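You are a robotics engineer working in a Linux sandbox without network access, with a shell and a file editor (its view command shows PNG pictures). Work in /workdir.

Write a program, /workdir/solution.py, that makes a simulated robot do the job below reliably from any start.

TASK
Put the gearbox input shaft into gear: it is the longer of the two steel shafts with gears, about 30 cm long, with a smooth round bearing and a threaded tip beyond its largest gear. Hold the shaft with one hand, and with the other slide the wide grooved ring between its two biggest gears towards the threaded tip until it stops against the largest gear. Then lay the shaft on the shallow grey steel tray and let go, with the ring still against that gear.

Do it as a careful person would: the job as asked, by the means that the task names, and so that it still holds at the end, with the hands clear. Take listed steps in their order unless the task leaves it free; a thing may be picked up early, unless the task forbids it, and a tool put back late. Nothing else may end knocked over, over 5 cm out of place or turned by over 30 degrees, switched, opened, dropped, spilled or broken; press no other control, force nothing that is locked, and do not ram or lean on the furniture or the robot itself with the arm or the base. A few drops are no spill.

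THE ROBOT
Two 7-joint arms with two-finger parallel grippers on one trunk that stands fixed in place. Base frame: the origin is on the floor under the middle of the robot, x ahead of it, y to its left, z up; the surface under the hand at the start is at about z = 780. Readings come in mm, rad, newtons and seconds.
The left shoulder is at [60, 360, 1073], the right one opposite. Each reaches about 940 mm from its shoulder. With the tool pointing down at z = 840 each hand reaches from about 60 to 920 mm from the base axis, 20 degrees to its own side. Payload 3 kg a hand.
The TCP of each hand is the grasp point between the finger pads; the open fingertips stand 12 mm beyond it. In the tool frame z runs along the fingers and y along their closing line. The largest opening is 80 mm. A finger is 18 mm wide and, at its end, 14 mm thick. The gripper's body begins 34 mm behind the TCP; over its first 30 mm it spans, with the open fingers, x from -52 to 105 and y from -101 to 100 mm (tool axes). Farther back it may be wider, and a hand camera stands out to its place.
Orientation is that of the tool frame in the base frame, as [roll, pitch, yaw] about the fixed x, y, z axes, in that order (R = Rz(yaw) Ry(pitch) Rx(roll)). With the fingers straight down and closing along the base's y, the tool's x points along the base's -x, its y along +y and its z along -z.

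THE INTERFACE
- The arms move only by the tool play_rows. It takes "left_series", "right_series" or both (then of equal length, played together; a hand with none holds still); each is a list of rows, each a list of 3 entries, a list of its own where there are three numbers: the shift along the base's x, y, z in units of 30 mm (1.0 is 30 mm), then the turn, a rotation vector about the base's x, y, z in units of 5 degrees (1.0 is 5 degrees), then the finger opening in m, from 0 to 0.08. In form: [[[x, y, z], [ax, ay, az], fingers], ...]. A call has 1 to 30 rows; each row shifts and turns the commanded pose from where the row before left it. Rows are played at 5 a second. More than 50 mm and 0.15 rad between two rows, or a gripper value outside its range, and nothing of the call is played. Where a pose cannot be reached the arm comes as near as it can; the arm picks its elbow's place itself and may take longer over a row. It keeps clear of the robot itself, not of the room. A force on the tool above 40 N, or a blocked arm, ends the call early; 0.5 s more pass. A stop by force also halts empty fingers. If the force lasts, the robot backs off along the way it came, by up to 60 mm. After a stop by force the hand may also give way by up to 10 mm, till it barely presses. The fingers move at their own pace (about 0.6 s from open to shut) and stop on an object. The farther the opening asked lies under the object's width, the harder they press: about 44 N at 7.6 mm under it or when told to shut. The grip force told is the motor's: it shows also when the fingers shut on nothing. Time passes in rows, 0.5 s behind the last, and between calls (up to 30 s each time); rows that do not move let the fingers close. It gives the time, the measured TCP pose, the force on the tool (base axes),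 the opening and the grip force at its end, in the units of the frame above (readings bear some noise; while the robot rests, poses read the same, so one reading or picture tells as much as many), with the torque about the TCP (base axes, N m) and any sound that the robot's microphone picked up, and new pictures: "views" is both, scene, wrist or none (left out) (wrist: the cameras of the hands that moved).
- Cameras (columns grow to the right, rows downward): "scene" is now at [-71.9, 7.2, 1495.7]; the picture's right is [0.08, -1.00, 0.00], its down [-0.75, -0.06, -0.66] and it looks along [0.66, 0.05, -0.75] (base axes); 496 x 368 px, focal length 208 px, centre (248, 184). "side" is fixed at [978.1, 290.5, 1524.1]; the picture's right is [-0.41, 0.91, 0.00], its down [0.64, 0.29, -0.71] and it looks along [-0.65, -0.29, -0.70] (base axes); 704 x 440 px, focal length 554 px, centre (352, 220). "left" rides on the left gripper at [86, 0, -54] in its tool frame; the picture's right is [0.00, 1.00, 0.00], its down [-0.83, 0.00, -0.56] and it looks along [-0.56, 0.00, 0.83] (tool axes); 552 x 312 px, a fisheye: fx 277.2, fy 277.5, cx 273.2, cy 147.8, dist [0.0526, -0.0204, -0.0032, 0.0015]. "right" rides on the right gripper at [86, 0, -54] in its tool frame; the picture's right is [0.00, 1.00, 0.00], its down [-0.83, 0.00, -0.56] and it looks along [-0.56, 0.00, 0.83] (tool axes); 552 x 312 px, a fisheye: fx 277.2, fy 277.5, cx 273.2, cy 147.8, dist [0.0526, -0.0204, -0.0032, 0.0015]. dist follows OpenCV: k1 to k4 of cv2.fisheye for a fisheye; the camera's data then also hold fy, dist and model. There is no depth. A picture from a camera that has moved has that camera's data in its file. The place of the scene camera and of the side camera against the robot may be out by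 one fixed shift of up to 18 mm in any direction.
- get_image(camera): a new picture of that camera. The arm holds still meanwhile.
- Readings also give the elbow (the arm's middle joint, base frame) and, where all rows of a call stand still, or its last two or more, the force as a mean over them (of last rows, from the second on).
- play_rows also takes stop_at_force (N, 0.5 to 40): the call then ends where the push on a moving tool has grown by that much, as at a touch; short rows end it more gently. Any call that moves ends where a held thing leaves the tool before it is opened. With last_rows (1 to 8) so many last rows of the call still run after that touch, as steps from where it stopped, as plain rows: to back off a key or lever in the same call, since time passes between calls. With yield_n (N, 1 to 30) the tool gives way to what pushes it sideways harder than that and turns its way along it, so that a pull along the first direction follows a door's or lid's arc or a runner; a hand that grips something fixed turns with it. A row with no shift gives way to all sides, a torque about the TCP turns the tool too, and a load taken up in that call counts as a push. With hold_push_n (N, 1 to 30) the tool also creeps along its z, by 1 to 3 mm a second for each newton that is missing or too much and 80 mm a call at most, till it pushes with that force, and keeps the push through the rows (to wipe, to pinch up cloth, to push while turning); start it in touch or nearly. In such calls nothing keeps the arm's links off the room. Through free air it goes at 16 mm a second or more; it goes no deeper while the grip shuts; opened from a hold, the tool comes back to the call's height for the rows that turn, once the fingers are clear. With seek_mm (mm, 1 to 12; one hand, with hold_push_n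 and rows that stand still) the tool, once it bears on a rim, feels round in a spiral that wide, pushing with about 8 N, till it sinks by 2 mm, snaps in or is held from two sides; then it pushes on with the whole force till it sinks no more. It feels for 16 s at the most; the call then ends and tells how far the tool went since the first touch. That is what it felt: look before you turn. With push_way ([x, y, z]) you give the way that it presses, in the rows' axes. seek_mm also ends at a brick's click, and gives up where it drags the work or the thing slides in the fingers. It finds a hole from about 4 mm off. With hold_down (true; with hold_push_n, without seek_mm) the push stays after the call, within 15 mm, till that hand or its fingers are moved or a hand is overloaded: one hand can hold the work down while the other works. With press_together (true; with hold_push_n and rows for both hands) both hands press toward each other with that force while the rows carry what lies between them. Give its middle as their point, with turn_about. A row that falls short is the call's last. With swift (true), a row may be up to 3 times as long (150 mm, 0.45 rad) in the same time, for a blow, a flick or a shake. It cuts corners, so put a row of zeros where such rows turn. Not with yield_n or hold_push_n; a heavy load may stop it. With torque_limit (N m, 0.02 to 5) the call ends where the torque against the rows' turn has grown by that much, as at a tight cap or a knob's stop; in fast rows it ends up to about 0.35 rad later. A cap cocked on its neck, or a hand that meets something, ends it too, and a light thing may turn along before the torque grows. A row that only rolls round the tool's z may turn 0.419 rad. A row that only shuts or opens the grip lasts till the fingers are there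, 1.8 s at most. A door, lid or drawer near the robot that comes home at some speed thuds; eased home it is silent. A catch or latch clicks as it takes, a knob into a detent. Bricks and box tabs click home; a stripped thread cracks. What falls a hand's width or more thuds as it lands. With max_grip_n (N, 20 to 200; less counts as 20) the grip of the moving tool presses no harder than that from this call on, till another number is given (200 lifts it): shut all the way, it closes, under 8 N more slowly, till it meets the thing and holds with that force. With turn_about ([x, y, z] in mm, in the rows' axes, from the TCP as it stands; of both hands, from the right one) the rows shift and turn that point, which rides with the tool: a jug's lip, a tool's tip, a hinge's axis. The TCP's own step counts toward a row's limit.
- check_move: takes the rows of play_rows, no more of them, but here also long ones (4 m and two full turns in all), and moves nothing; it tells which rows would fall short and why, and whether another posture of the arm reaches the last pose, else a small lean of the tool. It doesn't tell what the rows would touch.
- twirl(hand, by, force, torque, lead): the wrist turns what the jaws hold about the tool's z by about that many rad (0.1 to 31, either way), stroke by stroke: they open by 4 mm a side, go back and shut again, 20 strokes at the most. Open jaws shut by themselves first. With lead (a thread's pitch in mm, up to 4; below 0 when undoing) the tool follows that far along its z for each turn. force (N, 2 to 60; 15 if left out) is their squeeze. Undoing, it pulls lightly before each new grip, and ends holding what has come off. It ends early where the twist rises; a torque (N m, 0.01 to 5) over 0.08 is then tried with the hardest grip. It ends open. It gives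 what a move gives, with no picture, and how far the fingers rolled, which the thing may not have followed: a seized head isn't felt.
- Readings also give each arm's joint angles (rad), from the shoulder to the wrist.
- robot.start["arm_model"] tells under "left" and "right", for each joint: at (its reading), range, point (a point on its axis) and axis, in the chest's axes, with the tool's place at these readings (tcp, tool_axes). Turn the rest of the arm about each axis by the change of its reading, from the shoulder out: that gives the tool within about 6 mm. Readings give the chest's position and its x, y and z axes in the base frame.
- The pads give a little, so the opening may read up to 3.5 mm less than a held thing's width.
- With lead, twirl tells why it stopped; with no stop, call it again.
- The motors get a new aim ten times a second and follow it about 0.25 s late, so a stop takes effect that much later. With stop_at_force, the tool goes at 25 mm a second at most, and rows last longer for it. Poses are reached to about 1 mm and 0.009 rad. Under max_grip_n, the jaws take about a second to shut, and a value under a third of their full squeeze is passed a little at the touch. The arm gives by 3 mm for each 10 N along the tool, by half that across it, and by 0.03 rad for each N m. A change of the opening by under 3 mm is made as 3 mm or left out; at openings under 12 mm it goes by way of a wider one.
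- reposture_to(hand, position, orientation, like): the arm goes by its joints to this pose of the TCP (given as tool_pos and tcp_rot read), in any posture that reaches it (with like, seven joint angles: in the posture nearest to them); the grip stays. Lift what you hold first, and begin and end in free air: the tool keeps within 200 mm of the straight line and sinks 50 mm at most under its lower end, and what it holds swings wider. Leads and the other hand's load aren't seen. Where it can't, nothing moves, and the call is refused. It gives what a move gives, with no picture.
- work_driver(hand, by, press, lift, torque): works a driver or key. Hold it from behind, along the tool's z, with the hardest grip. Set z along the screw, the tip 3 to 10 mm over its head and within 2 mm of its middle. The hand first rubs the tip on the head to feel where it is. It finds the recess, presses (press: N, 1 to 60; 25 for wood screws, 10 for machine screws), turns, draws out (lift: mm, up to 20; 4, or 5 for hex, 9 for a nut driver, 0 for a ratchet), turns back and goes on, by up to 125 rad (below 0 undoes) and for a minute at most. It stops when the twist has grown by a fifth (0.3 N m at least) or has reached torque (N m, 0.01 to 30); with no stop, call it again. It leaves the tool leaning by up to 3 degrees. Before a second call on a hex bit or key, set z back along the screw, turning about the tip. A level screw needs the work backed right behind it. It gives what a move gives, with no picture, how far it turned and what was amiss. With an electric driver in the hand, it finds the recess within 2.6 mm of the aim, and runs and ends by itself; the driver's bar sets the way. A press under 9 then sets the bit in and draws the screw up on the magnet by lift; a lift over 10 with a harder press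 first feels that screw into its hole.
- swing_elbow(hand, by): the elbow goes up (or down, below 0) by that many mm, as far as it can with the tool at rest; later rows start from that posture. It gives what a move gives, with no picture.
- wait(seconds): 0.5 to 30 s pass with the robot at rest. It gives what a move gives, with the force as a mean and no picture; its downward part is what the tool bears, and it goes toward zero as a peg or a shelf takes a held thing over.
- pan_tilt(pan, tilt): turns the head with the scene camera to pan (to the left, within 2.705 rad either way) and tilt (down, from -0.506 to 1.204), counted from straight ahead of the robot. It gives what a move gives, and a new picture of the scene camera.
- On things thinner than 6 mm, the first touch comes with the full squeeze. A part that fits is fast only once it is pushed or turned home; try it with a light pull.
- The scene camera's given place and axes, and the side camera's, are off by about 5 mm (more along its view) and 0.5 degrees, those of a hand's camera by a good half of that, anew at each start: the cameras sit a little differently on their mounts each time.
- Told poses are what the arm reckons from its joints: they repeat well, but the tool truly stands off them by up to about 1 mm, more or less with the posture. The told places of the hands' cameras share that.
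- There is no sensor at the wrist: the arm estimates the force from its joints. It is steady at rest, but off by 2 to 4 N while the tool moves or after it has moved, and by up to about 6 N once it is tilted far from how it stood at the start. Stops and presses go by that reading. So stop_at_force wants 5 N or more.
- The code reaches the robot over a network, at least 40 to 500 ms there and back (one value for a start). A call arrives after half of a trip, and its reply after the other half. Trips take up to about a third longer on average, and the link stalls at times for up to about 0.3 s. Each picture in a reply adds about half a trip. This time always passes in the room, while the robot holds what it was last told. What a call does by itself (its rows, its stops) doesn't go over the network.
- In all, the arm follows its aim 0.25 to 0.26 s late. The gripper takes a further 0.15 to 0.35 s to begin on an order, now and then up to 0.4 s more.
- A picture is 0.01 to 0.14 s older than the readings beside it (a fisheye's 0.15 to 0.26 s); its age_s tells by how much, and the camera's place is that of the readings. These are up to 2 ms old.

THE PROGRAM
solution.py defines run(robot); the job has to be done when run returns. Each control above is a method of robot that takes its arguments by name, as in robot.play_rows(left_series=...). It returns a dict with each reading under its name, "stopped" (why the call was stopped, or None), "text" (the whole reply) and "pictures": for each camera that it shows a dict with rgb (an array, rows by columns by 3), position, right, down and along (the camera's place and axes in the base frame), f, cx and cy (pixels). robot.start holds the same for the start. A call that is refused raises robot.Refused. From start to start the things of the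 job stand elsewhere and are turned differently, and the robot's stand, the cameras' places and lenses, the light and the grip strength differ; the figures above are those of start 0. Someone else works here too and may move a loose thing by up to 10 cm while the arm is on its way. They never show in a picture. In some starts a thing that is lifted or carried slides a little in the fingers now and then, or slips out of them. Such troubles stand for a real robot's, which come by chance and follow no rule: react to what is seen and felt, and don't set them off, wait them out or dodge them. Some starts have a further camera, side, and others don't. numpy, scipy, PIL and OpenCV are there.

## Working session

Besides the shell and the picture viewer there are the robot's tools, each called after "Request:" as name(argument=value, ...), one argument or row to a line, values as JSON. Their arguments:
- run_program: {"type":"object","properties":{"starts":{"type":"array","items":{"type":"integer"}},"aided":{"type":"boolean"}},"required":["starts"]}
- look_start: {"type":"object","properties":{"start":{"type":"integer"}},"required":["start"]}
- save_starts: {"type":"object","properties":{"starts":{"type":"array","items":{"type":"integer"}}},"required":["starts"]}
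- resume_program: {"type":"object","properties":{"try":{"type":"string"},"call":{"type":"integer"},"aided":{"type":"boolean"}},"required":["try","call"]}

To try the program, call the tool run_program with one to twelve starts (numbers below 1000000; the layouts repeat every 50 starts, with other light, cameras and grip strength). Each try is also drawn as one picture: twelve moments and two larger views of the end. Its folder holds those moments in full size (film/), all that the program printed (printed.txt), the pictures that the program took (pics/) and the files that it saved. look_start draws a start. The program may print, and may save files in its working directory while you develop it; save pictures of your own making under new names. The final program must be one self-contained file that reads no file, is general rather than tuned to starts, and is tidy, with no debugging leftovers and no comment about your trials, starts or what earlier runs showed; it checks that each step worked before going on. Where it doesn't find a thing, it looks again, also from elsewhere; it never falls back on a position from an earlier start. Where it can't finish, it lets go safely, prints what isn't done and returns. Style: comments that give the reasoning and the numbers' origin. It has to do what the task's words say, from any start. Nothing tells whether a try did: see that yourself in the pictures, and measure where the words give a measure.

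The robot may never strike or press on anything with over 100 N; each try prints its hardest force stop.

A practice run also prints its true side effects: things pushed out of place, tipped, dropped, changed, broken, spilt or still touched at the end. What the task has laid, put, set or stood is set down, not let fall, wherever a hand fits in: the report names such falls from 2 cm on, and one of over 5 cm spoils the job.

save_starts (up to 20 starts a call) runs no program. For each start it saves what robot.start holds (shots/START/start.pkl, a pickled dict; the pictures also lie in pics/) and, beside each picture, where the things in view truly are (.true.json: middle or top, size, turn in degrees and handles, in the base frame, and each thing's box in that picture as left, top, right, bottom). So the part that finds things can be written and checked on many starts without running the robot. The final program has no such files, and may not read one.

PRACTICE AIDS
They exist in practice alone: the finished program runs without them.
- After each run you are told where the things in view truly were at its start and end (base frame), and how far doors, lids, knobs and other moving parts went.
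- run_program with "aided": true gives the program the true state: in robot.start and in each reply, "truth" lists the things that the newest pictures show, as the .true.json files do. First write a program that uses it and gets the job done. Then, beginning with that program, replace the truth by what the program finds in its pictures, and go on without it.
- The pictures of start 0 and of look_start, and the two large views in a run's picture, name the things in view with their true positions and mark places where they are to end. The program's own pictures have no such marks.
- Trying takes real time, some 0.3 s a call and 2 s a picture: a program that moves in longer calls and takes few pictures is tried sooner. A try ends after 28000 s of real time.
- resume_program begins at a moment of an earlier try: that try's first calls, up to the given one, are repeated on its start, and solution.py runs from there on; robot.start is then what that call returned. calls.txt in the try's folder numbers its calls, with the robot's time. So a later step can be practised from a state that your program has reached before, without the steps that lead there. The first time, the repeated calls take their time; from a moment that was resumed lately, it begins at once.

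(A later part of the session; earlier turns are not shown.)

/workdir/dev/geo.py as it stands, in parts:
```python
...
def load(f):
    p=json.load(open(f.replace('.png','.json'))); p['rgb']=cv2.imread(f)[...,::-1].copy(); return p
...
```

```bash
cd /workdir; cat dev/p_motion.py
```

```text
# ---------------------------------------------------------------------------------------------
# Moving
# ---------------------------------------------------------------------------------------------
DOWN = np.diag([-1.0, 1.0, -1.0])     # fingers down, closing along y, camera towards the robot
SHOULDER = {LEFT: np.array([60.0, 360.0, 1073.0]), RIGHT: np.array([60.0, -360.0, 1073.0])}
WRIST_SENSE = {LEFT: 1, RIGHT: -1}    # the last joints of the two arms count opposite ways
WRIST_MIDDLE = -45.0                  # the middle of the last joint's range
CAMERA_AT = np.array([86.0, 0.0, -54.0])
CAMERA_ALONG = np.array([-0.5625, 0.0, 0.827])
WIDE_OPEN = 80.0


def hand_turn(yaw, tilt=0.0):
    """Fingers down; a tilt brings the camera, which looks 34 degrees ahead, nearer to the plumb line."""
    return turned("z", yaw) @ turned("y", tilt) @ DOWN


def camera_pose(target, distance, rotation):
    return target - rotation @ (CAMERA_AT + CAMERA_ALONG * distance), rotation


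def grasp_pose(shaft, along, above, lean, roll, camera_to_tip):
    """Jaws across the shaft. The hand leans towards its camera and rolls round the shaft's axis."""
    x = shaft.axis if camera_to_tip else -shaft.axis
    square = np.column_stack([x, np.cross(-shaft.up, x), -shaft.up]) @ turned("x", roll)
    return shaft.at(along) - square[:, 2] * above, square @ turned("y", -lean)


def shifted(pose, offset):
    return pose[0] + offset, pose[1]


def split_turn(rotation, near):
    """A hand's turn as its yaw (of all full turns, the one nearest to `near`) and its small lean."""
    _, _, z, w = Rotation.from_matrix(rotation @ DOWN).as_quat()
    yaw = near + wrap(2 * np.degrees(np.arctan2(z, w)) - near)
    return yaw, Rotation.from_matrix(turned("z", -yaw) @ rotation @ DOWN).as_rotvec(degrees=True)


class Arms:
    """A path is a list of {hand: (position, rotation)}, one entry a row; it starts from the measured pose."""

    def __init__(self, robot):
        self.robot = robot
        self.reading = robot.start
        self.opening = {hand: WIDE_OPEN for hand in HANDS}

    def pose(self, hand):
        rotation = Rotation.from_euler("xyz", self.reading[hand + "_tcp_rot"]).as_matrix()
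        return np.array(self.reading[hand + "_tool_pos"]), rotation

    def position(self, hand):
        return self.pose(hand)[0]

    def force(self, hand):
        return np.array(self.reading.get(hand + "_mean force", self.reading[hand + "_wrist_force"]))

    def width(self, hand):
        return self.reading[hand + "_gripper_width"]

    def holds(self, hand):
        # The thinnest part of the shaft is 12 mm thick.
        return self.opening[hand] == 0 and self.width(hand) > 9

    def picture(self, hand):
        return self.robot.get_image(camera=hand)["pictures"][hand]

    def line(self, goals, step=40.0, turn=7.0, start=None):
        """A straight path. Each hand turns the way round that keeps its last joint in range."""
        legs = {}
        for hand, (end, end_rotation) in goals.items():
            begin, rotation = start[hand] if start else self.pose(hand)
            wrist = WRIST_MIDDLE if start else np.degrees(self.reading[hand + "_joint angles"][6])
            sense = WRIST_SENSE[hand]
            yaw, lean = split_turn(rotation, heading(begin - SHOULDER[hand]) + sense * wrist)
            end_yaw, end_lean = split_turn(end_rotation, heading(end - SHOULDER[hand]) + sense * WRIST_MIDDLE)
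            first = np.r_[begin, yaw, lean]
            legs[hand] = first, np.r_[end, end_yaw, end_lean] - first
        count = int(np.ceil(max(max(np.linalg.norm(change[:3]) / step, np.linalg.norm(change[3:]) / turn, 1)
                                for _, change in legs.values())))

        def pose_of(values):
            lean = Rotation.from_rotvec(values[4:], degrees=True).as_matrix()
            return values[:3], turned("z", values[3]) @ lean @ DOWN

        return [{hand: pose_of(first + change * (row + 1) / count) for hand, (first, change) in legs.items()}
                for row in range(count)]

    def series(self, path):
        series = {}
        for hand in path[0]:
            poses = [self.pose(hand)] + [entry[hand] for entry in path]
            series[hand + "_series"] = [
                [((new[0] - old[0]) / 30).tolist(),
                 (Rotation.from_matrix(new[1] @ old[1].T).as_rotvec(degrees=True) / 5).tolist(),
                 self.opening[hand] / 1000]
                for old, new in zip(poses, poses[1:])]
        return series

    def can_follow(self, path):
        stride = int(np.ceil(len(path) / 30))
        return "fall short" not in self.robot.check_move(**self.series(path[::-stride][::-1]))["text"]

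    def can_reach(self, *goals):
        """Whether the hands get through these goals, one after the other."""
        path = []
        for goal in goals:
            path += self.line(goal, step=60, turn=20, start=path[-1] if path else None)
        return self.can_follow(path)

    def follow(self, path, rest=2, **options):
        """Plays a path and some rows of rest; tells whether it ran to its end."""
        series = self.series(path + path[-1:] * rest)
        for first in range(0, len(path) + rest, 30):
            rows = {name: rows[first:first + 30] for name, rows in series.items()}
            self.reading = self.robot.play_rows(**rows, **options)
            if self.reading["stopped"] or "out of reach" in self.reading["text"]:
                return False
        return True

    def check_arrival(self, goals, tolerance):
        # The arms also stop short without a word where they come near each other.
        for hand, (position, rotation) in goals.items():
            off = Rotation.from_matrix(self.pose(hand)[1] @ rotation.T).magnitude()
            if np.linalg.norm(self.position(hand) - position) > tolerance or off > 0.1:
                raise Setback(f"the {hand} hand did not get to its place")

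    def move(self, goals):
        """Through free air."""
        self.follow(self.line(goals))
        self.check_arrival(goals, 12)

    def approach(self, goals):
        """The last stretch to the work: slowly, ending at a touch, and then taking out the servo's lag."""
        if not self.follow(self.line(goals, step=5, turn=2), stop_at_force=12):
            raise Setback("a hand met something on its way down")
        self.check_arrival(goals, 6)
        if any(np.linalg.norm(self.position(hand) - goals[hand][0]) > 1 for hand in goals):
            self.follow(self.line(goals))

    def shift(self, offsets, step=3.0, **options):
        goals = {hand: shifted(self.pose(hand), offset) for hand, offset in offsets.items()}
        return self.follow(self.line(goals, step=step), **options)

    def set_fingers(self, openings):
        self.opening.update(openings)
        # The fingers take up to 0.75 s to begin and 0.6 s to travel.
        self.follow([{hand: self.pose(hand) for hand in openings}], rest=5)
```

```bash
cd /workdir; cat dev/p_job.py; cat dev/aid.py dev/aid_truth.py dev/geo.py dev/sheet.py
```

```text
# ---------------------------------------------------------------------------------------------
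# The job
# ---------------------------------------------------------------------------------------------
# Where the jaws take the shaft, and the widths that they then read (the pads give by up to 3.5 mm).
TIP_GRIP, TIP_WIDTH = 79.0, (20, 30)        # journal and spline, just clear of the collar
TAIL_GRIP, TAIL_WIDTH = -174.0, (14, 23)    # clutch spline
FORK_START, GEAR_WIDTH = -30.0, (52, 69)    # third gear, 11 mm short of the ring
FORK_OPENING = 71.0       # passes the third gear (66 mm) and catches the ring (79 mm)
FORK_ABOVE = 9.0          # the palm meets the ring when the TCP is 6 mm above the axis
# (lean, roll) of the holding and of the pushing hand. The hands work only 90 mm apart, so they lean
# away from each other; a roll brings each nearer to its own shoulder.
SHIFT_POSTURES = [((30, 0), (10, 0)), ((30, 15), (10, 10)), ((35, 25), (0, 15)), ((20, 25), (20, 0))]
# The same for the two carrying hands. The lean at the tip keeps the hand's body off the large gears.
CARRY_POSTURES = [((18, 0), (0, 0)), ((18, 15), (0, 0)), ((25, 25), (-10, 0))]
# Heights of the axis in the air. They are kept small, since a slipping shaft falls that far.
LOW_CARRY = BENCH + RING_RADIUS + 12
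HIGH_CARRY = TRAY_RIM + RING_RADIUS + 10
FREE_HEIGHT = BENCH + 170     # a TCP this high passes over the shaft and the tools near it

PARK = {LEFT: (np.array([430.0, 430.0, 1100.0]), hand_turn(-45)),
        RIGHT: (np.array([430.0, -470.0, 1100.0]), hand_turn(60))}
# Places of the right hand for looking over the bench; the left hand takes their mirror images.
SURVEYS = [(480.0, -250.0, 1150.0), (600.0, -200.0, 1100.0), (480.0, -500.0, 1150.0), (380.0, -230.0, 1200.0)]
ROUNDS = 14


class Job:
    def __init__(self, robot):
        self.arms = Arms(robot)
        self.shaft = None         # where they were last seen; only used to aim the next look
        self.tray = None
        self.in_gear = False
        self.laid = False

    # ----- looking

    def survey(self, wanted):
        """Looks over the bench from one place after the other till the wanted thing shows."""
        for x, y, z in SURVEYS:
            self.arms.move({LEFT: (np.array([x, -y, z]), hand_turn(0, 20)),
                            RIGHT: (np.array([x, y, z]), hand_turn(0, 20))})
            pictures = [self.arms.picture(hand) for hand in HANDS]
            found = wanted(pictures)
            if found:
                return found
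        return None

    def look_at(self, target, yaw, distance):
        """A picture from the nearer hand, with its long side along that yaw."""
        near = LEFT if target[1] > 40 else RIGHT
        for hand in (near, *(set(HANDS) - {near})):
            self.arms.move({other: PARK[other] for other in HANDS if other != hand})
            easy = heading(target - SHOULDER[hand]) + WRIST_SENSE[hand] * WRIST_MIDDLE
            for hand_yaw in sorted((yaw - 90, yaw + 90), key=lambda angle: abs(wrap(angle - easy))):
                for tilt in (20, 0):
                    goal = {hand: camera_pose(target, distance, hand_turn(hand_yaw, tilt))}
                    if self.arms.can_reach(goal):
                        self.arms.move(goal)
                        return self.arms.picture(hand)
        raise Setback("no hand reaches a place to look from")

    def find_shaft(self):
        """The shaft and the travel of its ring, from a close picture that has it in the middle."""
        for _ in range(4):
            aim = self.shaft or self.survey(search_shaft)
            if aim is None:
                break
            picture = self.look_at(aim.at(-20), aim.yaw, 225)
            self.shaft = search_shaft([picture])
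            if self.shaft and self.shaft.distance(aim) < 35:
                return self.shaft, ring_travel(picture, self.shaft)
        self.shaft = None
        raise Setback("the shaft was not found")

    def find_tray(self):
        self.tray = self.survey(search_tray)
        if self.tray is None:
            raise Setback("the tray was not found")
        return self.tray

    def hover(self, shaft, poses_for):
        """Brings both hands over their grasps and looks once more, for the shaft may have been moved."""
        def over(poses):
            return {hand: shifted(pose, UP * 75) for hand, pose in poses.items()}

        for hand in HANDS:
            self.arms.opening[hand] = WIDE_OPEN
        goals = over(poses_for(shaft))
        self.arms.move({hand: shifted(pose, UP * 50) for hand, pose in goals.items()})
        self.arms.move(goals)
        seen = refit_shaft([self.arms.picture(hand) for hand in HANDS], shaft)
        if seen is None:
            raise Setback("the shaft is no longer where it was seen")
        self.shaft = seen
        self.arms.move({hand: shifted(pose, -UP * 15) for hand, pose in over(poses_for(seen)).items()})
        return seen

    def grip(self, widths):
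        self.arms.set_fingers({hand: 0 for hand in widths})
        for hand, (least, most) in widths.items():
            if not least <= self.arms.width(hand) <= most:
                raise Setback(f"the {hand} hand closed to {self.arms.width(hand):.0f} mm, not on its place")

    def choose_posture(self, postures, goals_for):
        """The first posture in which the arms get down to the work and through it."""
        self.arms.move(PARK)
        for posture in postures:
            goals = goals_for(posture)
            if self.arms.can_reach({hand: shifted(pose, UP * 125) for hand, pose in goals[0].items()}, *goals):
                return posture
        return None

    # ----- sliding the ring

    def shift_ring(self, shaft):
        arms = self.arms

        def poses(shaft, posture, fork_at=FORK_START):
            return {LEFT: grasp_pose(shaft, TIP_GRIP, 0, *posture[0], camera_to_tip=True),
                    RIGHT: grasp_pose(shaft, fork_at, FORK_ABOVE, *posture[1], camera_to_tip=False)}

        # The fork ends at -16; the rest is room for the give of both arms.
        posture = self.choose_posture(SHIFT_POSTURES, lambda p: [poses(shaft, p), poses(shaft, p, 0)])
        if posture is None:
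            raise Setback("the two hands do not reach the shaft")
        shaft = self.hover(shaft, lambda shaft: poses(shaft, posture))

        arms.approach({LEFT: poses(shaft, posture)[LEFT]})
        self.grip({LEFT: TIP_WIDTH})
        # Raising this end takes the ring off the bench; the arm gives by half of it under the load.
        arms.shift({LEFT: UP * 6})

        # Closing once on the gear centres the fork and proves that it is on the right part.
        arms.approach({RIGHT: shifted(poses(shaft, posture)[RIGHT], UP * 2)})
        self.grip({RIGHT: GEAR_WIDTH})
        arms.set_fingers({RIGHT: FORK_OPENING})
        self.push_ring(shaft.axis)
        self.let_go()

    def push_ring(self, axis):
        """The detent gives at about 14 N, with a click; beyond it the ring stands against the gear."""
        arms = self.arms
        idle = arms.force(RIGHT)
        pushed, clicked, force = 0.0, False, 0.0
        while pushed < 42 and force < (18 if clicked else 30) and arms.holds(LEFT):
            ran = arms.shift({RIGHT: axis * 3}, step=1.5, rest=3)
            pushed += 3
            clicked |= "click" in arms.reading["text"]
            force = (idle - arms.force(RIGHT)) @ axis
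            if not ran:
                break
        # The two arms in a row give about 0.45 mm for each newton.
        arms.shift({RIGHT: -axis * (4 + 0.45 * max(force, 0))})
        if force < 12 and not clicked:
            raise Setback("the fingers did not bear on the ring")

    # ----- carrying

    def held_shaft(self):
        """The shaft as the two hands hold it, taken as level."""
        tip, tail = self.arms.position(LEFT), self.arms.position(RIGHT)
        yaw = heading(tip - tail)
        return Shaft(tip - direction(yaw) * TIP_GRIP, yaw, 0.0)

    def carry_path(self, stations, tray):
        """Both hands as one body through stations (centre, yaw, added lean of the tail hand).

        The shaft stays low till it nears the tray. Each grip is a hinge, so the hands may keep their
        own lean while the shaft comes level.
        """
        here = self.held_shaft()
        poses = {hand: self.arms.pose(hand) for hand in HANDS}
        states = [np.r_[here.centre[:2], 0.0, 0.0]]
        for centre, yaw, lean in stations:
            begin = states[-1]
            change = np.r_[centre[:2], begin[2] + wrap(yaw - here.yaw - begin[2]), lean] - begin
            count = int(np.ceil(max(np.linalg.norm(change[:2]) / 12, np.abs(change[2:]).max() / 2.5, 1)))
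            states += [begin + change * (row + 1) / count for row in range(count)]

        def nears_tray(state):
            shaft = Shaft(np.r_[state[:2], 0], here.yaw + state[2], 0.0)
            return max(tray.margin(shaft.at(along)) for along in range(-190, 120, 30)) > -90

        path, heights, high = [], {hand: poses[hand][0][2] for hand in HANDS}, False
        for state in states:
            high |= nears_tray(state)
            height = HIGH_CARRY if high else LOW_CARRY
            turn = turned("z", state[2])
            while True:
                entry = {}
                for hand, (position, rotation) in poses.items():
                    heights[hand] += np.clip(height - GRIP_DEPTH - heights[hand], -4, 4)
                    place = state[:2] + (turn @ (position - here.centre))[:2]
                    lean = turned("y", -state[3] if hand == RIGHT else 0)
                    entry[hand] = np.r_[place, heights[hand]], turn @ rotation @ lean
                path.append(entry)
                if all(abs(height - GRIP_DEPTH - z) < 0.1 for z in heights.values()):
                    break
        return path

    def plan_carry(self, tray):
        """A path to over the tray that both arms can follow, down to the tray's floor."""
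        here = self.held_shaft()
        # The right arm reaches farthest when its end of the shaft points at its shoulder.
        easiest = heading(tray.centre - SHOULDER[RIGHT])
        options = []
        for across, cost in ((0, 0), (37, 25), (-37, 25), (90, 70)):
            yaw = easiest + wrap(tray.yaw + across - easiest, 180)
            # With the tip turned less than to the left the hands sweep over the tools behind the tray;
            # turned past straight ahead the arms cross.
            if -5 <= yaw <= 105:
                options.append((cost + 0.3 * abs(yaw - easiest), yaw, across))
        for _, yaw, across in sorted(options):
            # The rim is to come under the journal behind the first gear: that leaves the shaft level,
            # with the ring on the floor. Across the tray, the reverse gear takes that place.
            ahead = {0: 12, 37: 0, -37: 0, 90: 0}[across]
            goal = tray.centre + direction(yaw) * ahead
            stations = []
            if wrap(here.yaw - 90) > 25:
                # Turn first, and get away from the bench's edge.
                inward = np.array([90, np.clip(0.3 * (goal[1] - here.centre[1]), 0, 110), 0])
                stations.append((here.centre + inward, 90, 0))
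            lean_now = np.degrees(np.arcsin(self.arms.pose(RIGHT)[1][:, 2] @ here.axis))
            for lean in (15, 27):
                path = self.carry_path(stations + [(goal, yaw, lean - lean_now)], tray)
                down = {hand: shifted(pose, -UP * 40) for hand, pose in path[-1].items()}
                if self.arms.can_follow(path + [down]):
                    return path
        raise Setback("the two hands do not reach the tray")

    def check_hold(self, widths):
        for hand in HANDS:
            if self.arms.width(hand) < widths[hand] - 4:
                raise Setback(f"the shaft slipped from the {hand} hand")

    def carry_to_tray(self, shaft, tray):
        arms = self.arms

        def poses(shaft, posture):
            return {LEFT: grasp_pose(shaft, TIP_GRIP, -GRIP_DEPTH, *posture[0], camera_to_tip=True),
                    RIGHT: grasp_pose(shaft, TAIL_GRIP, -GRIP_DEPTH, *posture[1], camera_to_tip=False)}

        posture = self.choose_posture(CARRY_POSTURES, lambda p: [poses(shaft, p)])
        if posture is None:
            raise Setback("the two hands do not reach the shaft")
        shaft = self.hover(shaft, lambda shaft: poses(shaft, posture))
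        arms.set_fingers({LEFT: 66, RIGHT: 60})
        arms.approach(poses(shaft, posture))
        self.grip({LEFT: TIP_WIDTH, RIGHT: TAIL_WIDTH})
        widths = {hand: arms.width(hand) for hand in HANDS}

        self.laid = False
        for _ in range(4):
            path = self.plan_carry(tray)
            ran = arms.follow(path)
            self.shaft = self.held_shaft()
            self.check_hold(widths)
            if not ran:
                raise Setback("the carry was stopped")
            arms.check_arrival(path[-1], 12)
            seen = refit_tray([arms.picture(hand) for hand in HANDS], tray)
            if seen is None or tray_distance(seen, tray) < 12:
                break
            self.tray = tray = seen
        arms.shift({hand: -UP * (arms.position(hand)[2] - TRAY_FLOOR - RING_RADIUS - 4) for hand in HANDS},
                   step=4, stop_at_force=12)
        self.check_hold(widths)
        self.let_go()
        self.laid = True

    # ----- letting go

    def set_down(self):
        """Lowers each holding hand in small steps till it bears nothing any more."""
        arms = self.arms
        for _ in range(30):
            # Under the height at which its end rests on the bench, no hand can be bearing anything.
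            loaded = [hand for hand in HANDS if arms.holds(hand) and arms.force(hand)[2] < 0.5
                      and arms.position(hand)[2] > BENCH + 16]
            if not loaded:
                return
            arms.shift({hand: -UP * 2 for hand in loaded}, rest=3)

    def let_go(self):
        arms = self.arms
        self.set_down()
        arms.set_fingers({hand: WIDE_OPEN if arms.opening[hand] else max(arms.width(hand) + 20, 50)
                          if arms.width(hand) < 60 else WIDE_OPEN for hand in HANDS})
        low = [hand for hand in HANDS if arms.position(hand)[2] < FREE_HEIGHT - 10]
        if low:
            arms.shift({hand: UP * 40 for hand in low}, step=8, rest=0)
            arms.shift({hand: UP * max(FREE_HEIGHT - arms.position(hand)[2], 0) for hand in low}, step=25)
        arms.opening.update({hand: WIDE_OPEN for hand in HANDS})

    # ----- the rounds

    def round(self):
        """Looks, and does the next step; tells whether the job is seen to be done."""
        shaft, travel = self.find_shaft()
        self.in_gear = travel > 0.7 * RING_TRAVEL
        if not self.in_gear:
            self.shift_ring(shaft)
            return False
        tray = self.find_tray()
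        if self.laid and min(tray.margin(shaft.centre), tray.margin(shaft.at(SHAFT_MIDDLE))) > 20:
            return True
        self.carry_to_tray(shaft, tray)
        return False


GRIP_DEPTH = 2.0


def run(robot):
    job = Job(robot)
    for _ in range(ROUNDS):
        try:
            if job.round():
                print("Done: the shaft lies on the tray with the ring against the largest gear.")
                return
        except (Setback, robot.Refused) as setback:
            print(f"Starting over: {setback}.")
            job.let_go()
    print("Not done: " + ("laying the shaft on the tray." if job.in_gear else
                          "sliding the ring against the largest gear, and laying the shaft on the tray."))


# ---- development wrapper
import pickle, sys
LOG=[]; TRUTH={}
class Spy:
    def __init__(s,robot):
        s._r=robot; s.start=robot.start; s.Refused=robot.Refused; s.f=open('trace.txt','w'); s.take(robot.start); s.n=0
    def take(s,res):
        t=res.get('truth') or []
        for a in (t['things'] if isinstance(t,dict) else t): TRUTH[a['name']]=a
    def __getattr__(s,name):
        def call(**k):
            f=sys._getframe(1); tags=[]
            while f and f.f_code.co_name!='run':
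                if not f.f_code.co_name.startswith('<'): tags.append(f.f_code.co_name)
                f=f.f_back
            tag='/'.join(tags[::-1][1:])
            res=getattr(s._r,name)(**k); s.n+=1
            if res.get('pictures'): s.take(res); LOG.append((tag,{q:res[q] for q in('pictures','truth') if q in res}))
            ex=[l[:200] for l in res['text'].split('\n') if not l.startswith(('time_s','left_','right_','chest','head pan','left joints','right joints','truth','stops so far','taken'))]
            line=f'{s.n} {tag}'
            if 'time_s' in res:
                line+=f" t{res['time_s']}"
                for h in HANDS:
                    if h+'_series' in k or k.get('hand')==h: line+=f" {h[0]}{res[h+'_tool_pos']} F{res[h+'_wrist_force']} w{res[h+'_gripper_width']}/{res[h+'_grasp_force']} j{np.round(res[h+'_joint angles'],1)[[0,2,6]].tolist()}"
            if res.get('pictures') and 'synchro sleeve' in TRUTH:
                t=TRUTH['synchro sleeve']; line+=f" T {t['centre']} {t['axis']} {t['now']}"
                t=TRUTH.get('steel parts tray'); line+=f" {t['centre'][:2]} {t['yaw']}" if t else ''
            print(line,*ex,file=s.f,flush=True)
            return res
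        return call
def true_shaft(*a):
    t=TRUTH['synchro sleeve']; ax=unit(np.array(t['axis']))
    return Shaft(np.array(t['centre'])-ax*t['now'],heading(ax),np.degrees(np.arcsin(ax[2])))
def true_tray(*a):
    t=TRUTH['steel parts tray']; return Tray(np.r_[t['centre'][:2],TRAY_RIM],t['yaw'])
_run=run
def run(robot):
    try: _run(Spy(robot))
    finally: pickle.dump(LOG,open('log.pkl','wb'))
search_shaft=refit_shaft=true_shaft
search_tray=refit_tray=true_tray
def ring_travel(*a): return TRUTH['synchro sleeve']['now']
def tray_distance(a,b): return np.linalg.norm(a.centre-b.centre)+abs(wrap(a.yaw-b.yaw,180))
import numpy as np, cv2, json, pickle
def project(p,P):
    d=np.asarray(P,float)-np.asarray(p['position']); x=d@np.asarray(p['right']); y=d@np.asarray(p['down']); z=d@np.asarray(p['along'])
    if p.get('model')=='fisheye':
        r=np.hypot(x,y)+1e-9; th=np.arctan2(r,z); k=p['dist']; t2=th*th
        td=th*(1+t2*(k[0]+t2*(k[1]+t2*(k[2]+t2*k[3]))))
        return np.stack([p['cx']+p['f']*td*x/r,p['cy']+p['fy']*td*y/r],-1)
    return np.stack([p['cx']+p['f']*x/z,p['cy']+p.get('fy',p['f'])*y/z],-1)
def load(f):
    p=json.load(open(f.replace('.png','.json'))); p['rgb']=cv2.imread(f)[...,::-1].copy(); return p
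def sample(p,P,img=None,interp=cv2.INTER_CUBIC):
    uv=project(p,P).astype(np.float32)
    return cv2.remap(p['rgb'] if img is None else img,uv[...,0],uv[...,1],interp)
def silh(p,c,a,S,Rr):
    e=np.asarray(p['position'])-c; e=e-(e@a)*a; D=np.linalg.norm(e); e/=D; n=np.cross(a,e)
    s,r=np.meshgrid(S,Rr)
    co=np.abs(r)/D; si=np.sqrt(1-co**2)
    return c+s[...,None]*a+(np.abs(r)*co)[...,None]*e+(r*si)[...,None]*n
import pickle,cv2,numpy as np,sys
L=pickle.load(open(sys.argv[1]+'/log.pkl','rb')); tags=sys.argv[2].split(','); cams=sys.argv[3].split(',') if len(sys.argv)>3 else ['left','right']
ims=[]
for t,r in L:
    for c,p in r.get('pictures',{}).items():
        if c in cams and (tags==['all'] or t in tags):
            im=cv2.resize(p['rgb'][...,::-1].copy(),(552,312)); cv2.putText(im,f'{t} {c}',(4,16),0,0.55,(0,255,255),1); ims.append(im)
while len(ims)%3: ims.append(ims[0]*0)
cv2.imwrite('my/z.png',np.vstack([np.hstack(ims[i:i+3]) for i in range(0,len(ims),3)]))
```

```bash
cd /workdir; cat > dev/tags.py <<'E'
import pickle,sys
for d in sys.argv[1:]:
    L=pickle.load(open(d+'/log.pkl','rb'))
    print(d,[(t,list(r['pictures'])) for t,r in L])
E
python dev/tags.py runs/015_start3 runs/016_start1; python dev/sheet.py runs/016_start1 all left,right; cat runs/016_start1/trace.txt | cut -c1-250 | head -70
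```

```text
runs/015_start3 [('find_shaft/survey/picture', ['left']), ('find_shaft/survey/picture', ['right']), ('find_shaft/look_at/picture', ['right']), ('shift_ring/hover/picture', ['left']), ('shift_ring/hover/picture', ['right']), ('find_shaft/look_at/picture', ['right']), ('find_tray/survey/picture', ['left']), ('find_tray/survey/picture', ['right']), ('carry_to_tray/hover/picture', ['left']), ('carry_to_tray/hover/picture', ['right']), ('carry_to_tray/picture', ['left']), ('carry_to_tray/picture', ['right']), ('find_shaft/look_at/picture', ['left']), ('find_tray/survey/picture', ['left']), ('find_tray/survey/picture', ['right'])]
runs/016_start1 [('find_shaft/survey/picture', ['left']), ('find_shaft/survey/picture', ['right']), ('find_shaft/look_at/picture', ['right']), ('shift_ring/hover/picture', ['left']), ('shift_ring/hover/picture', ['right']), ('find_shaft/look_at/picture', ['right']), ('find_tray/survey/picture', ['left']), ('find_tray/survey/picture', ['right']), ('carry_to_tray/hover/picture', ['left']), ('carry_to_tray/hover/picture', ['right']), ('carry_to_tray/picture', ['left']), ('carry_to_tray/picture', ['right']), ('find_shaft/look_at/picture', ['left']), ('find_tray/survey/picture', ['left']), ('find_tray/survey/picture', ['right'])]
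1 find_shaft/survey/move/follow t1.8 l[479.7, 250.2, 1150.2] F[-0.3, 0.3, -0.7] w80.0/0.0 j0.2 r[480.5, -249.6, 1150.4] F[-1.9, -1.4, 0.2] w80.0/0.0 j0.2
2 find_shaft/survey/picture T [546.0, -153.0, 820.0] [-0.99, 0.02, 0.12] 0.0 [631.0, 258.0] 93.0
3 find_shaft/survey/picture T [546.0, -153.0, 820.0] [-0.99, 0.02, 0.12] 0.0 [631.0, 258.0] 93.0
4 find_shaft/look_at/move/follow t4.5 l[430.2, 430.4, 1099.0] F[0.5, -0.9, -0.2] w80.0/0.1 j-0.8
5 find_shaft/look_at/can_reach/can_follow every row is in reach
6 find_shaft/look_at/move/follow t8.1 r[566.0, -147.1, 955.2] F[-0.3, -0.7, 0.0] w80.0/0.0 j-0.8
7 find_shaft/look_at/picture T [546.0, -153.0, 820.0] [-0.99, 0.02, 0.12] 0.0 [631.0, 258.0] 93.0
8 shift_ring/choose_posture/move/follow t11.2 l[430.4, 429.9, 1100.4] F[-0.6, -0.7, -0.6] w80.0/0.0 j-0.8 r[430.0, -470.4, 1099.9] F[-0.8, -0.1, 0.9] w80.0/0.0 j-1.2
9 shift_ring/choose_posture/can_reach/can_follow every row is in reach
10 shift_ring/hover/move/follow t15.8 l[468.1, -151.3, 954.9] F[0.8, -1.9, 0.4] w80.0/0.1 j1.5 r[577.5, -153.3, 950.7] F[-1.3, -1.4, 0.0] w80.0/0.1 j-2.9
11 shift_ring/hover/move/follow t17.2 l[466.9, -151.5, 904.4] F[0.3, -1.5, 0.8] w80.0/0.0 j1.5 r[577.0, -153.3, 900.6] F[-1.3, -0.6, -0.6] w80.0/0.1 j-2.9
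12 shift_ring/hover/picture T [546.0, -153.0, 820.0] [-0.99, 0.02, 0.12] 0.0 [631.0, 258.0] 93.0
13 shift_ring/hover/picture T [546.0, -153.0, 820.0] [-0.99, 0.02, 0.12] 0.0 [631.0, 258.0] 93.0
14 shift_ring/hover/move/follow t18.6 l[468.5, -151.4, 889.6] F[0.5, 1.0, 0.8] w80.0/0.0 j1.6 r[576.9, -154.2, 885.0] F[0.1, -1.2, 1.5] w80.0/0.0 j-2.9
15 shift_ring/approach/follow t22.1 l[466.5, -151.2, 829.7] F[1.3, -0.6, 0.2] w80.0/0.0 j1.7
16 shift_ring/approach/follow t23.3 l[467.4, -151.0, 829.6] F[0.4, -0.9, 1.3] w80.0/0.1 j1.7
17 shift_ring/grip/set_fingers/follow t25.6 l[467.6, -151.7, 829.8] F[-0.6, -0.5, 1.5] w26.6/25.3 j1.7
18 shift_ring/shift/follow t27.0 l[468.0, -151.4, 832.0] F[-0.1, 1.2, -9.9] w26.4/24.8 j1.7
19 shift_ring/approach/follow t30.4 r[577.5, -154.6, 827.2] F[-0.8, 0.0, 1.0] w80.0/0.0 j-2.9
20 shift_ring/approach/follow t31.6 r[576.8, -153.2, 827.0] F[-2.5, -1.9, -0.3] w80.0/0.1 j-2.9
21 shift_ring/grip/set_fingers/follow t33.9 r[576.0, -153.1, 826.8] F[-2.8, -2.0, 0.2] w63.8/25.2 j-2.9
22 shift_ring/set_fingers/follow t35.9 r[576.1, -153.2, 826.7] F[-2.1, -1.7, -0.2] w70.6/0.1 j-2.9
23 shift_ring/push_ring/shift/follow t37.7 r[573.2, -153.6, 827.8] F[-0.1, -0.5, 0.4] w70.6/0.1 j-2.9
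24 shift_ring/push_ring/shift/follow t39.4 r[570.4, -153.4, 828.0] F[-1.1, -1.6, 0.4] w70.6/0.1 j-2.9
25 shift_ring/push_ring/shift/follow t41.2 r[567.7, -152.8, 828.3] F[0.6, -0.1, -1.3] w70.6/0.0 j-2.9
26 shift_ring/push_ring/shift/follow t43.0 r[566.2, -153.2, 828.9] F[6.2, -0.5, -1.0] w70.6/0.1 j-2.9
27 shift_ring/push_ring/shift/follow t44.8 r[565.1, -152.9, 830.1] F[9.3, -0.6, -1.8] w70.6/0.1 j-2.9
28 shift_ring/push_ring/shift/follow t46.5 r[563.4, -153.0, 830.7] F[13.8, -0.6, -0.9] w70.6/0.0 j-2.9
29 shift_ring/push_ring/shift/follow t48.3 r[558.9, -153.0, 830.1] F[8.2, -1.3, -1.4] w70.6/0.1 j-2.9 heard: click
30 shift_ring/push_ring/shift/follow t50.1 r[558.0, -153.6, 831.3] F[13.6, -1.3, -0.9] w70.6/0.0 j-2.9
31 shift_ring/push_ring/shift/follow t51.8 r[555.5, -153.6, 832.5] F[16.9, -0.9, -1.1] w70.6/0.2 j-2.9
32 shift_ring/push_ring/shift/follow t53.8 r[561.7, -153.8, 828.6] F[-1.2, -0.8, 1.6] w70.6/0.0 j-2.9
33 shift_ring/let_go/set_down/shift/follow t55.2 l[467.2, -152.5, 831.7] F[-3.6, -0.9, -8.5] w26.2/25.4 j1.7
34 shift_ring/let_go/set_down/shift/follow t56.5 l[466.9, -152.4, 830.4] F[-2.8, -1.4, -6.7] w26.2/25.0 j1.7
35 shift_ring/let_go/set_down/shift/follow t57.9 l[466.9, -152.5, 830.4] F[-3.2, -0.4, -2.6] w26.2/25.3 j1.7
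36 shift_ring/let_go/set_down/shift/follow t59.3 l[466.9, -152.7, 830.3] F[-3.6, 0.6, 1.4] w26.2/25.4 j1.7
37 shift_ring/let_go/set_fingers/follow t61.9 l[466.9, -152.9, 830.3] F[0.3, 0.1, -0.8] w50.2/0.0 j1.7 r[561.7, -153.7, 828.7] F[-1.1, -0.8, 1.6] w79.6/0.1 j-2.9
38 shift_ring/let_go/shift/follow t63.4 l[468.2, -151.6, 867.3] F[0.8, 0.9, -0.3] w50.2/0.1 j1.6 r[561.5, -153.9, 868.6] F[0.1, -1.6, -0.7] w79.6/0.0 j-2.9
39 shift_ring/let_go/shift/follow t65.2 l[467.9, -151.3, 950.7] F[1.0, -0.4, -0.3] w50.2/0.1 j1.5 r[561.6, -153.5, 950.3] F[-0.7, -1.1, 0.1] w79.6/0.1 j-2.8
40 find_shaft/look_at/move/follow t69.4 l[428.9, 428.7, 1098.5] F[0.1, -0.5, 0.6] w80.0/0.0 j-0.8
41 find_shaft/look_at/can_reach/can_follow every row is in reach
42 find_shaft/look_at/move/follow t73.2 r[566.2, -146.7, 955.7] F[-1.1, -1.1, -0.3] w79.6/0.1 j-0.9
43 find_shaft/look_at/picture T [540.0, -157.0, 820.0] [-0.99, 0.02, 0.12] 5.0 [631.0, 258.0] 93.0
44 find_tray/survey/move/follow t76.9 l[479.9, 249.9, 1151.3] F[-1.2, 0.1, -1.6] w80.0/0.1 j0.2 r[479.5, -249.5, 1149.0] F[-0.8, -1.7, 0.9] w79.6/0.1 j0.3
45 find_tray/survey/picture T [540.0, -157.0, 820.0] [-0.99, 0.02, 0.12] 5.0 [631.0, 258.0] 93.0
46 find_tray/survey/picture T [540.0, -157.0, 820.0] [-0.99, 0.02, 0.12] 5.0 [631.0, 258.0] 93.0
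47 carry_to_tray/choose_posture/move/follow t80.0 l[430.0, 429.7, 1099.6] F[-0.7, 0.6, 0.1] w80.0/0.0 j-0.8 r[430.7, -470.5, 1100.3] F[-0.2, 0.4, 1.7] w79.6/0.1 j-0.9
48 carry_to_tray/choose_posture/can_reach/can_follow left hand would fall short: row 10 (row 10: the arm would meet the other arm; short by 25.0 mm and 0.035 rad; another posture of the arm reaches the l
49 carry_to_tray/choose_posture/can_reach/can_follow left hand would fall short: row 11 (row 11: the arm would meet the other arm; short by 15.0 mm and 0.017 rad; another posture of the arm reaches the l
50 carry_to_tray/choose_posture/can_reach/can_follow every row is in reach
51 carry_to_tray/hover/move/follow t84.6 l[465.1, -156.9, 952.3] F[-1.1, 1.0, 1.6] w80.0/0.0 j1.1 r[718.1, -160.8, 921.3] F[-0.4, -1.5, 1.3] w79.6/0.0 j-3.1
52 carry_to_tray/hover/move/follow t86.0 l[467.0, -156.3, 902.0] F[-0.6, -1.6, 2.1] w80.0/0.1 j1.1 r[717.4, -160.6, 872.0] F[1.0, -0.2, 0.9] w79.6/0.1 j-3.1
53 carry_to_tray/hover/picture T [540.0, -157.0, 820.0] [-0.99, 0.02, 0.12] 5.0 [631.0, 258.0] 93.0
54 carry_to_tray/hover/picture T [540.0, -157.0, 820.0] [-0.99, 0.02, 0.12] 5.0 [631.0, 258.0] 93.0
55 carry_to_tray/hover/move/follow t87.3 l[465.4, -156.3, 887.5] F[-1.7, -1.0, 2.4] w80.0/0.1 j1.1 r[717.5, -160.9, 856.3] F[0.2, -0.2, 1.8] w79.6/0.1 j-3.1
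56 carry_to_tray/set_fingers/follow t89.5 l[466.5, -156.4, 887.3] F[-2.4, 0.0, 1.4] w66.0/0.1 j1.1 r[717.5, -160.9, 856.3] F[0.2, -0.1, 1.9] w59.7/0.0 j-3.1
57 carry_to_tray/approach/follow t93.1 l[466.4, -155.9, 827.3] F[0.4, 0.6, 1.1] w66.0/0.0 j1.1 r[717.8, -160.6, 796.6] F[-1.4, 0.7, 1.7] w59.7/0.0 j-3.1
58 carry_to_tray/grip/set_fingers/follow t95.7 l[466.2, -156.2, 827.4] F[0.7, -2.3, 2.5] w26.6/25.2 j1.1 r[717.6, -160.6, 796.7] F[-1.2, 1.0, 1.8] w18.1/25.0 j-3.1
59 carry_to_tray/plan_carry/can_follow every row is in reach
60 carry_to_tray/follow t102.3 l[550.1, -29.8, 825.9] F[-6.0, 0.9, -9.8] w26.8/24.7 j-0.1 r[702.7, -231.5, 827.4] F[2.9, -2.7, -7.0] w18.1/25.4 j-2.4
61 carry_to_tray/follow t108.9 l[632.7, 137.6, 855.9] F[-2.6, 3.6, -9.8] w26.8/25.5 j-0.9 r[637.5, -115.4, 855.5] F[2.3, -4.0, -7.9] w18.1/24.8 j-1.7
62 carry_to_tray/follow t113.5 l[626.9, 350.6, 855.1] F[-2.8, 4.3, -9.8] w26.7/25.1 j-1.1 r[640.7, 97.9, 855.4] F[1.4, -3.0, -7.5] w18.1/24.3 j-1.5
63 carry_to_tray/picture T [631.0, 277.0, 854.0] [-0.06, 1.0, 0.0] 5.0 [631.0, 258.0] 93.0
64 carry_to_tray/picture T [631.0, 277.0, 854.0] [-0.06, 1.0, 0.0] 5.0 [631.0, 258.0] 93.0
65 carry_to_tray/shift/follow t116.2 l[627.6, 350.9, 827.1] F[-2.3, 2.9, -8.6] w26.7/25.6 j-1.1 r[641.3, 98.1, 826.4] F[0.8, -3.8, -4.6] w18.1/25.1 j-1.5
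66 carry_to_tray/let_go/set_down/shift/follow t117.6 l[627.4, 350.4, 825.8] F[-2.4, 3.5, -6.8] w26.7/24.9 j-1.1 r[641.6, 97.9, 824.8] F[0.1, -3.0, -5.0] w18.1/25.2 j-1.5
67 carry_to_tray/let_go/set_down/shift/follow t119.0 l[627.1, 350.4, 823.8] F[-0.6, 3.4, -6.0] w26.7/24.2 j-1.1 r[641.6, 98.1, 823.3] F[0.8, -2.8, -4.5] w18.1/24.5 j-1.5
68 carry_to_tray/let_go/set_down/shift/follow t120.3 l[627.3, 350.3, 823.9] F[-4.1, 3.3, -0.4] w26.7/25.1 j-1.1 r[641.6, 98.0, 822.8] F[0.0, -2.4, 0.0] w18.1/25.0 j-1.5
69 carry_to_tray/let_go/set_down/shift/follow t121.7 l[627.4, 350.3, 824.0] F[-3.1, 3.6, 4.1] w26.7/24.7 j-1.1 r[641.3, 97.8, 822.4] F[1.1, -3.5, 2.1] w18.1/25.1 j-1.5
70 carry_to_tray/let_go/set_fingers/follow t125.2 l[627.5, 349.6, 825.3] F[-2.2, -0.9, 3.0] w49.4/0.0 j-1.1 r[641.5, 97.6, 822.1] F[-0.7, -0.4, 1.4] w50.1/0.0 j-1.5
```

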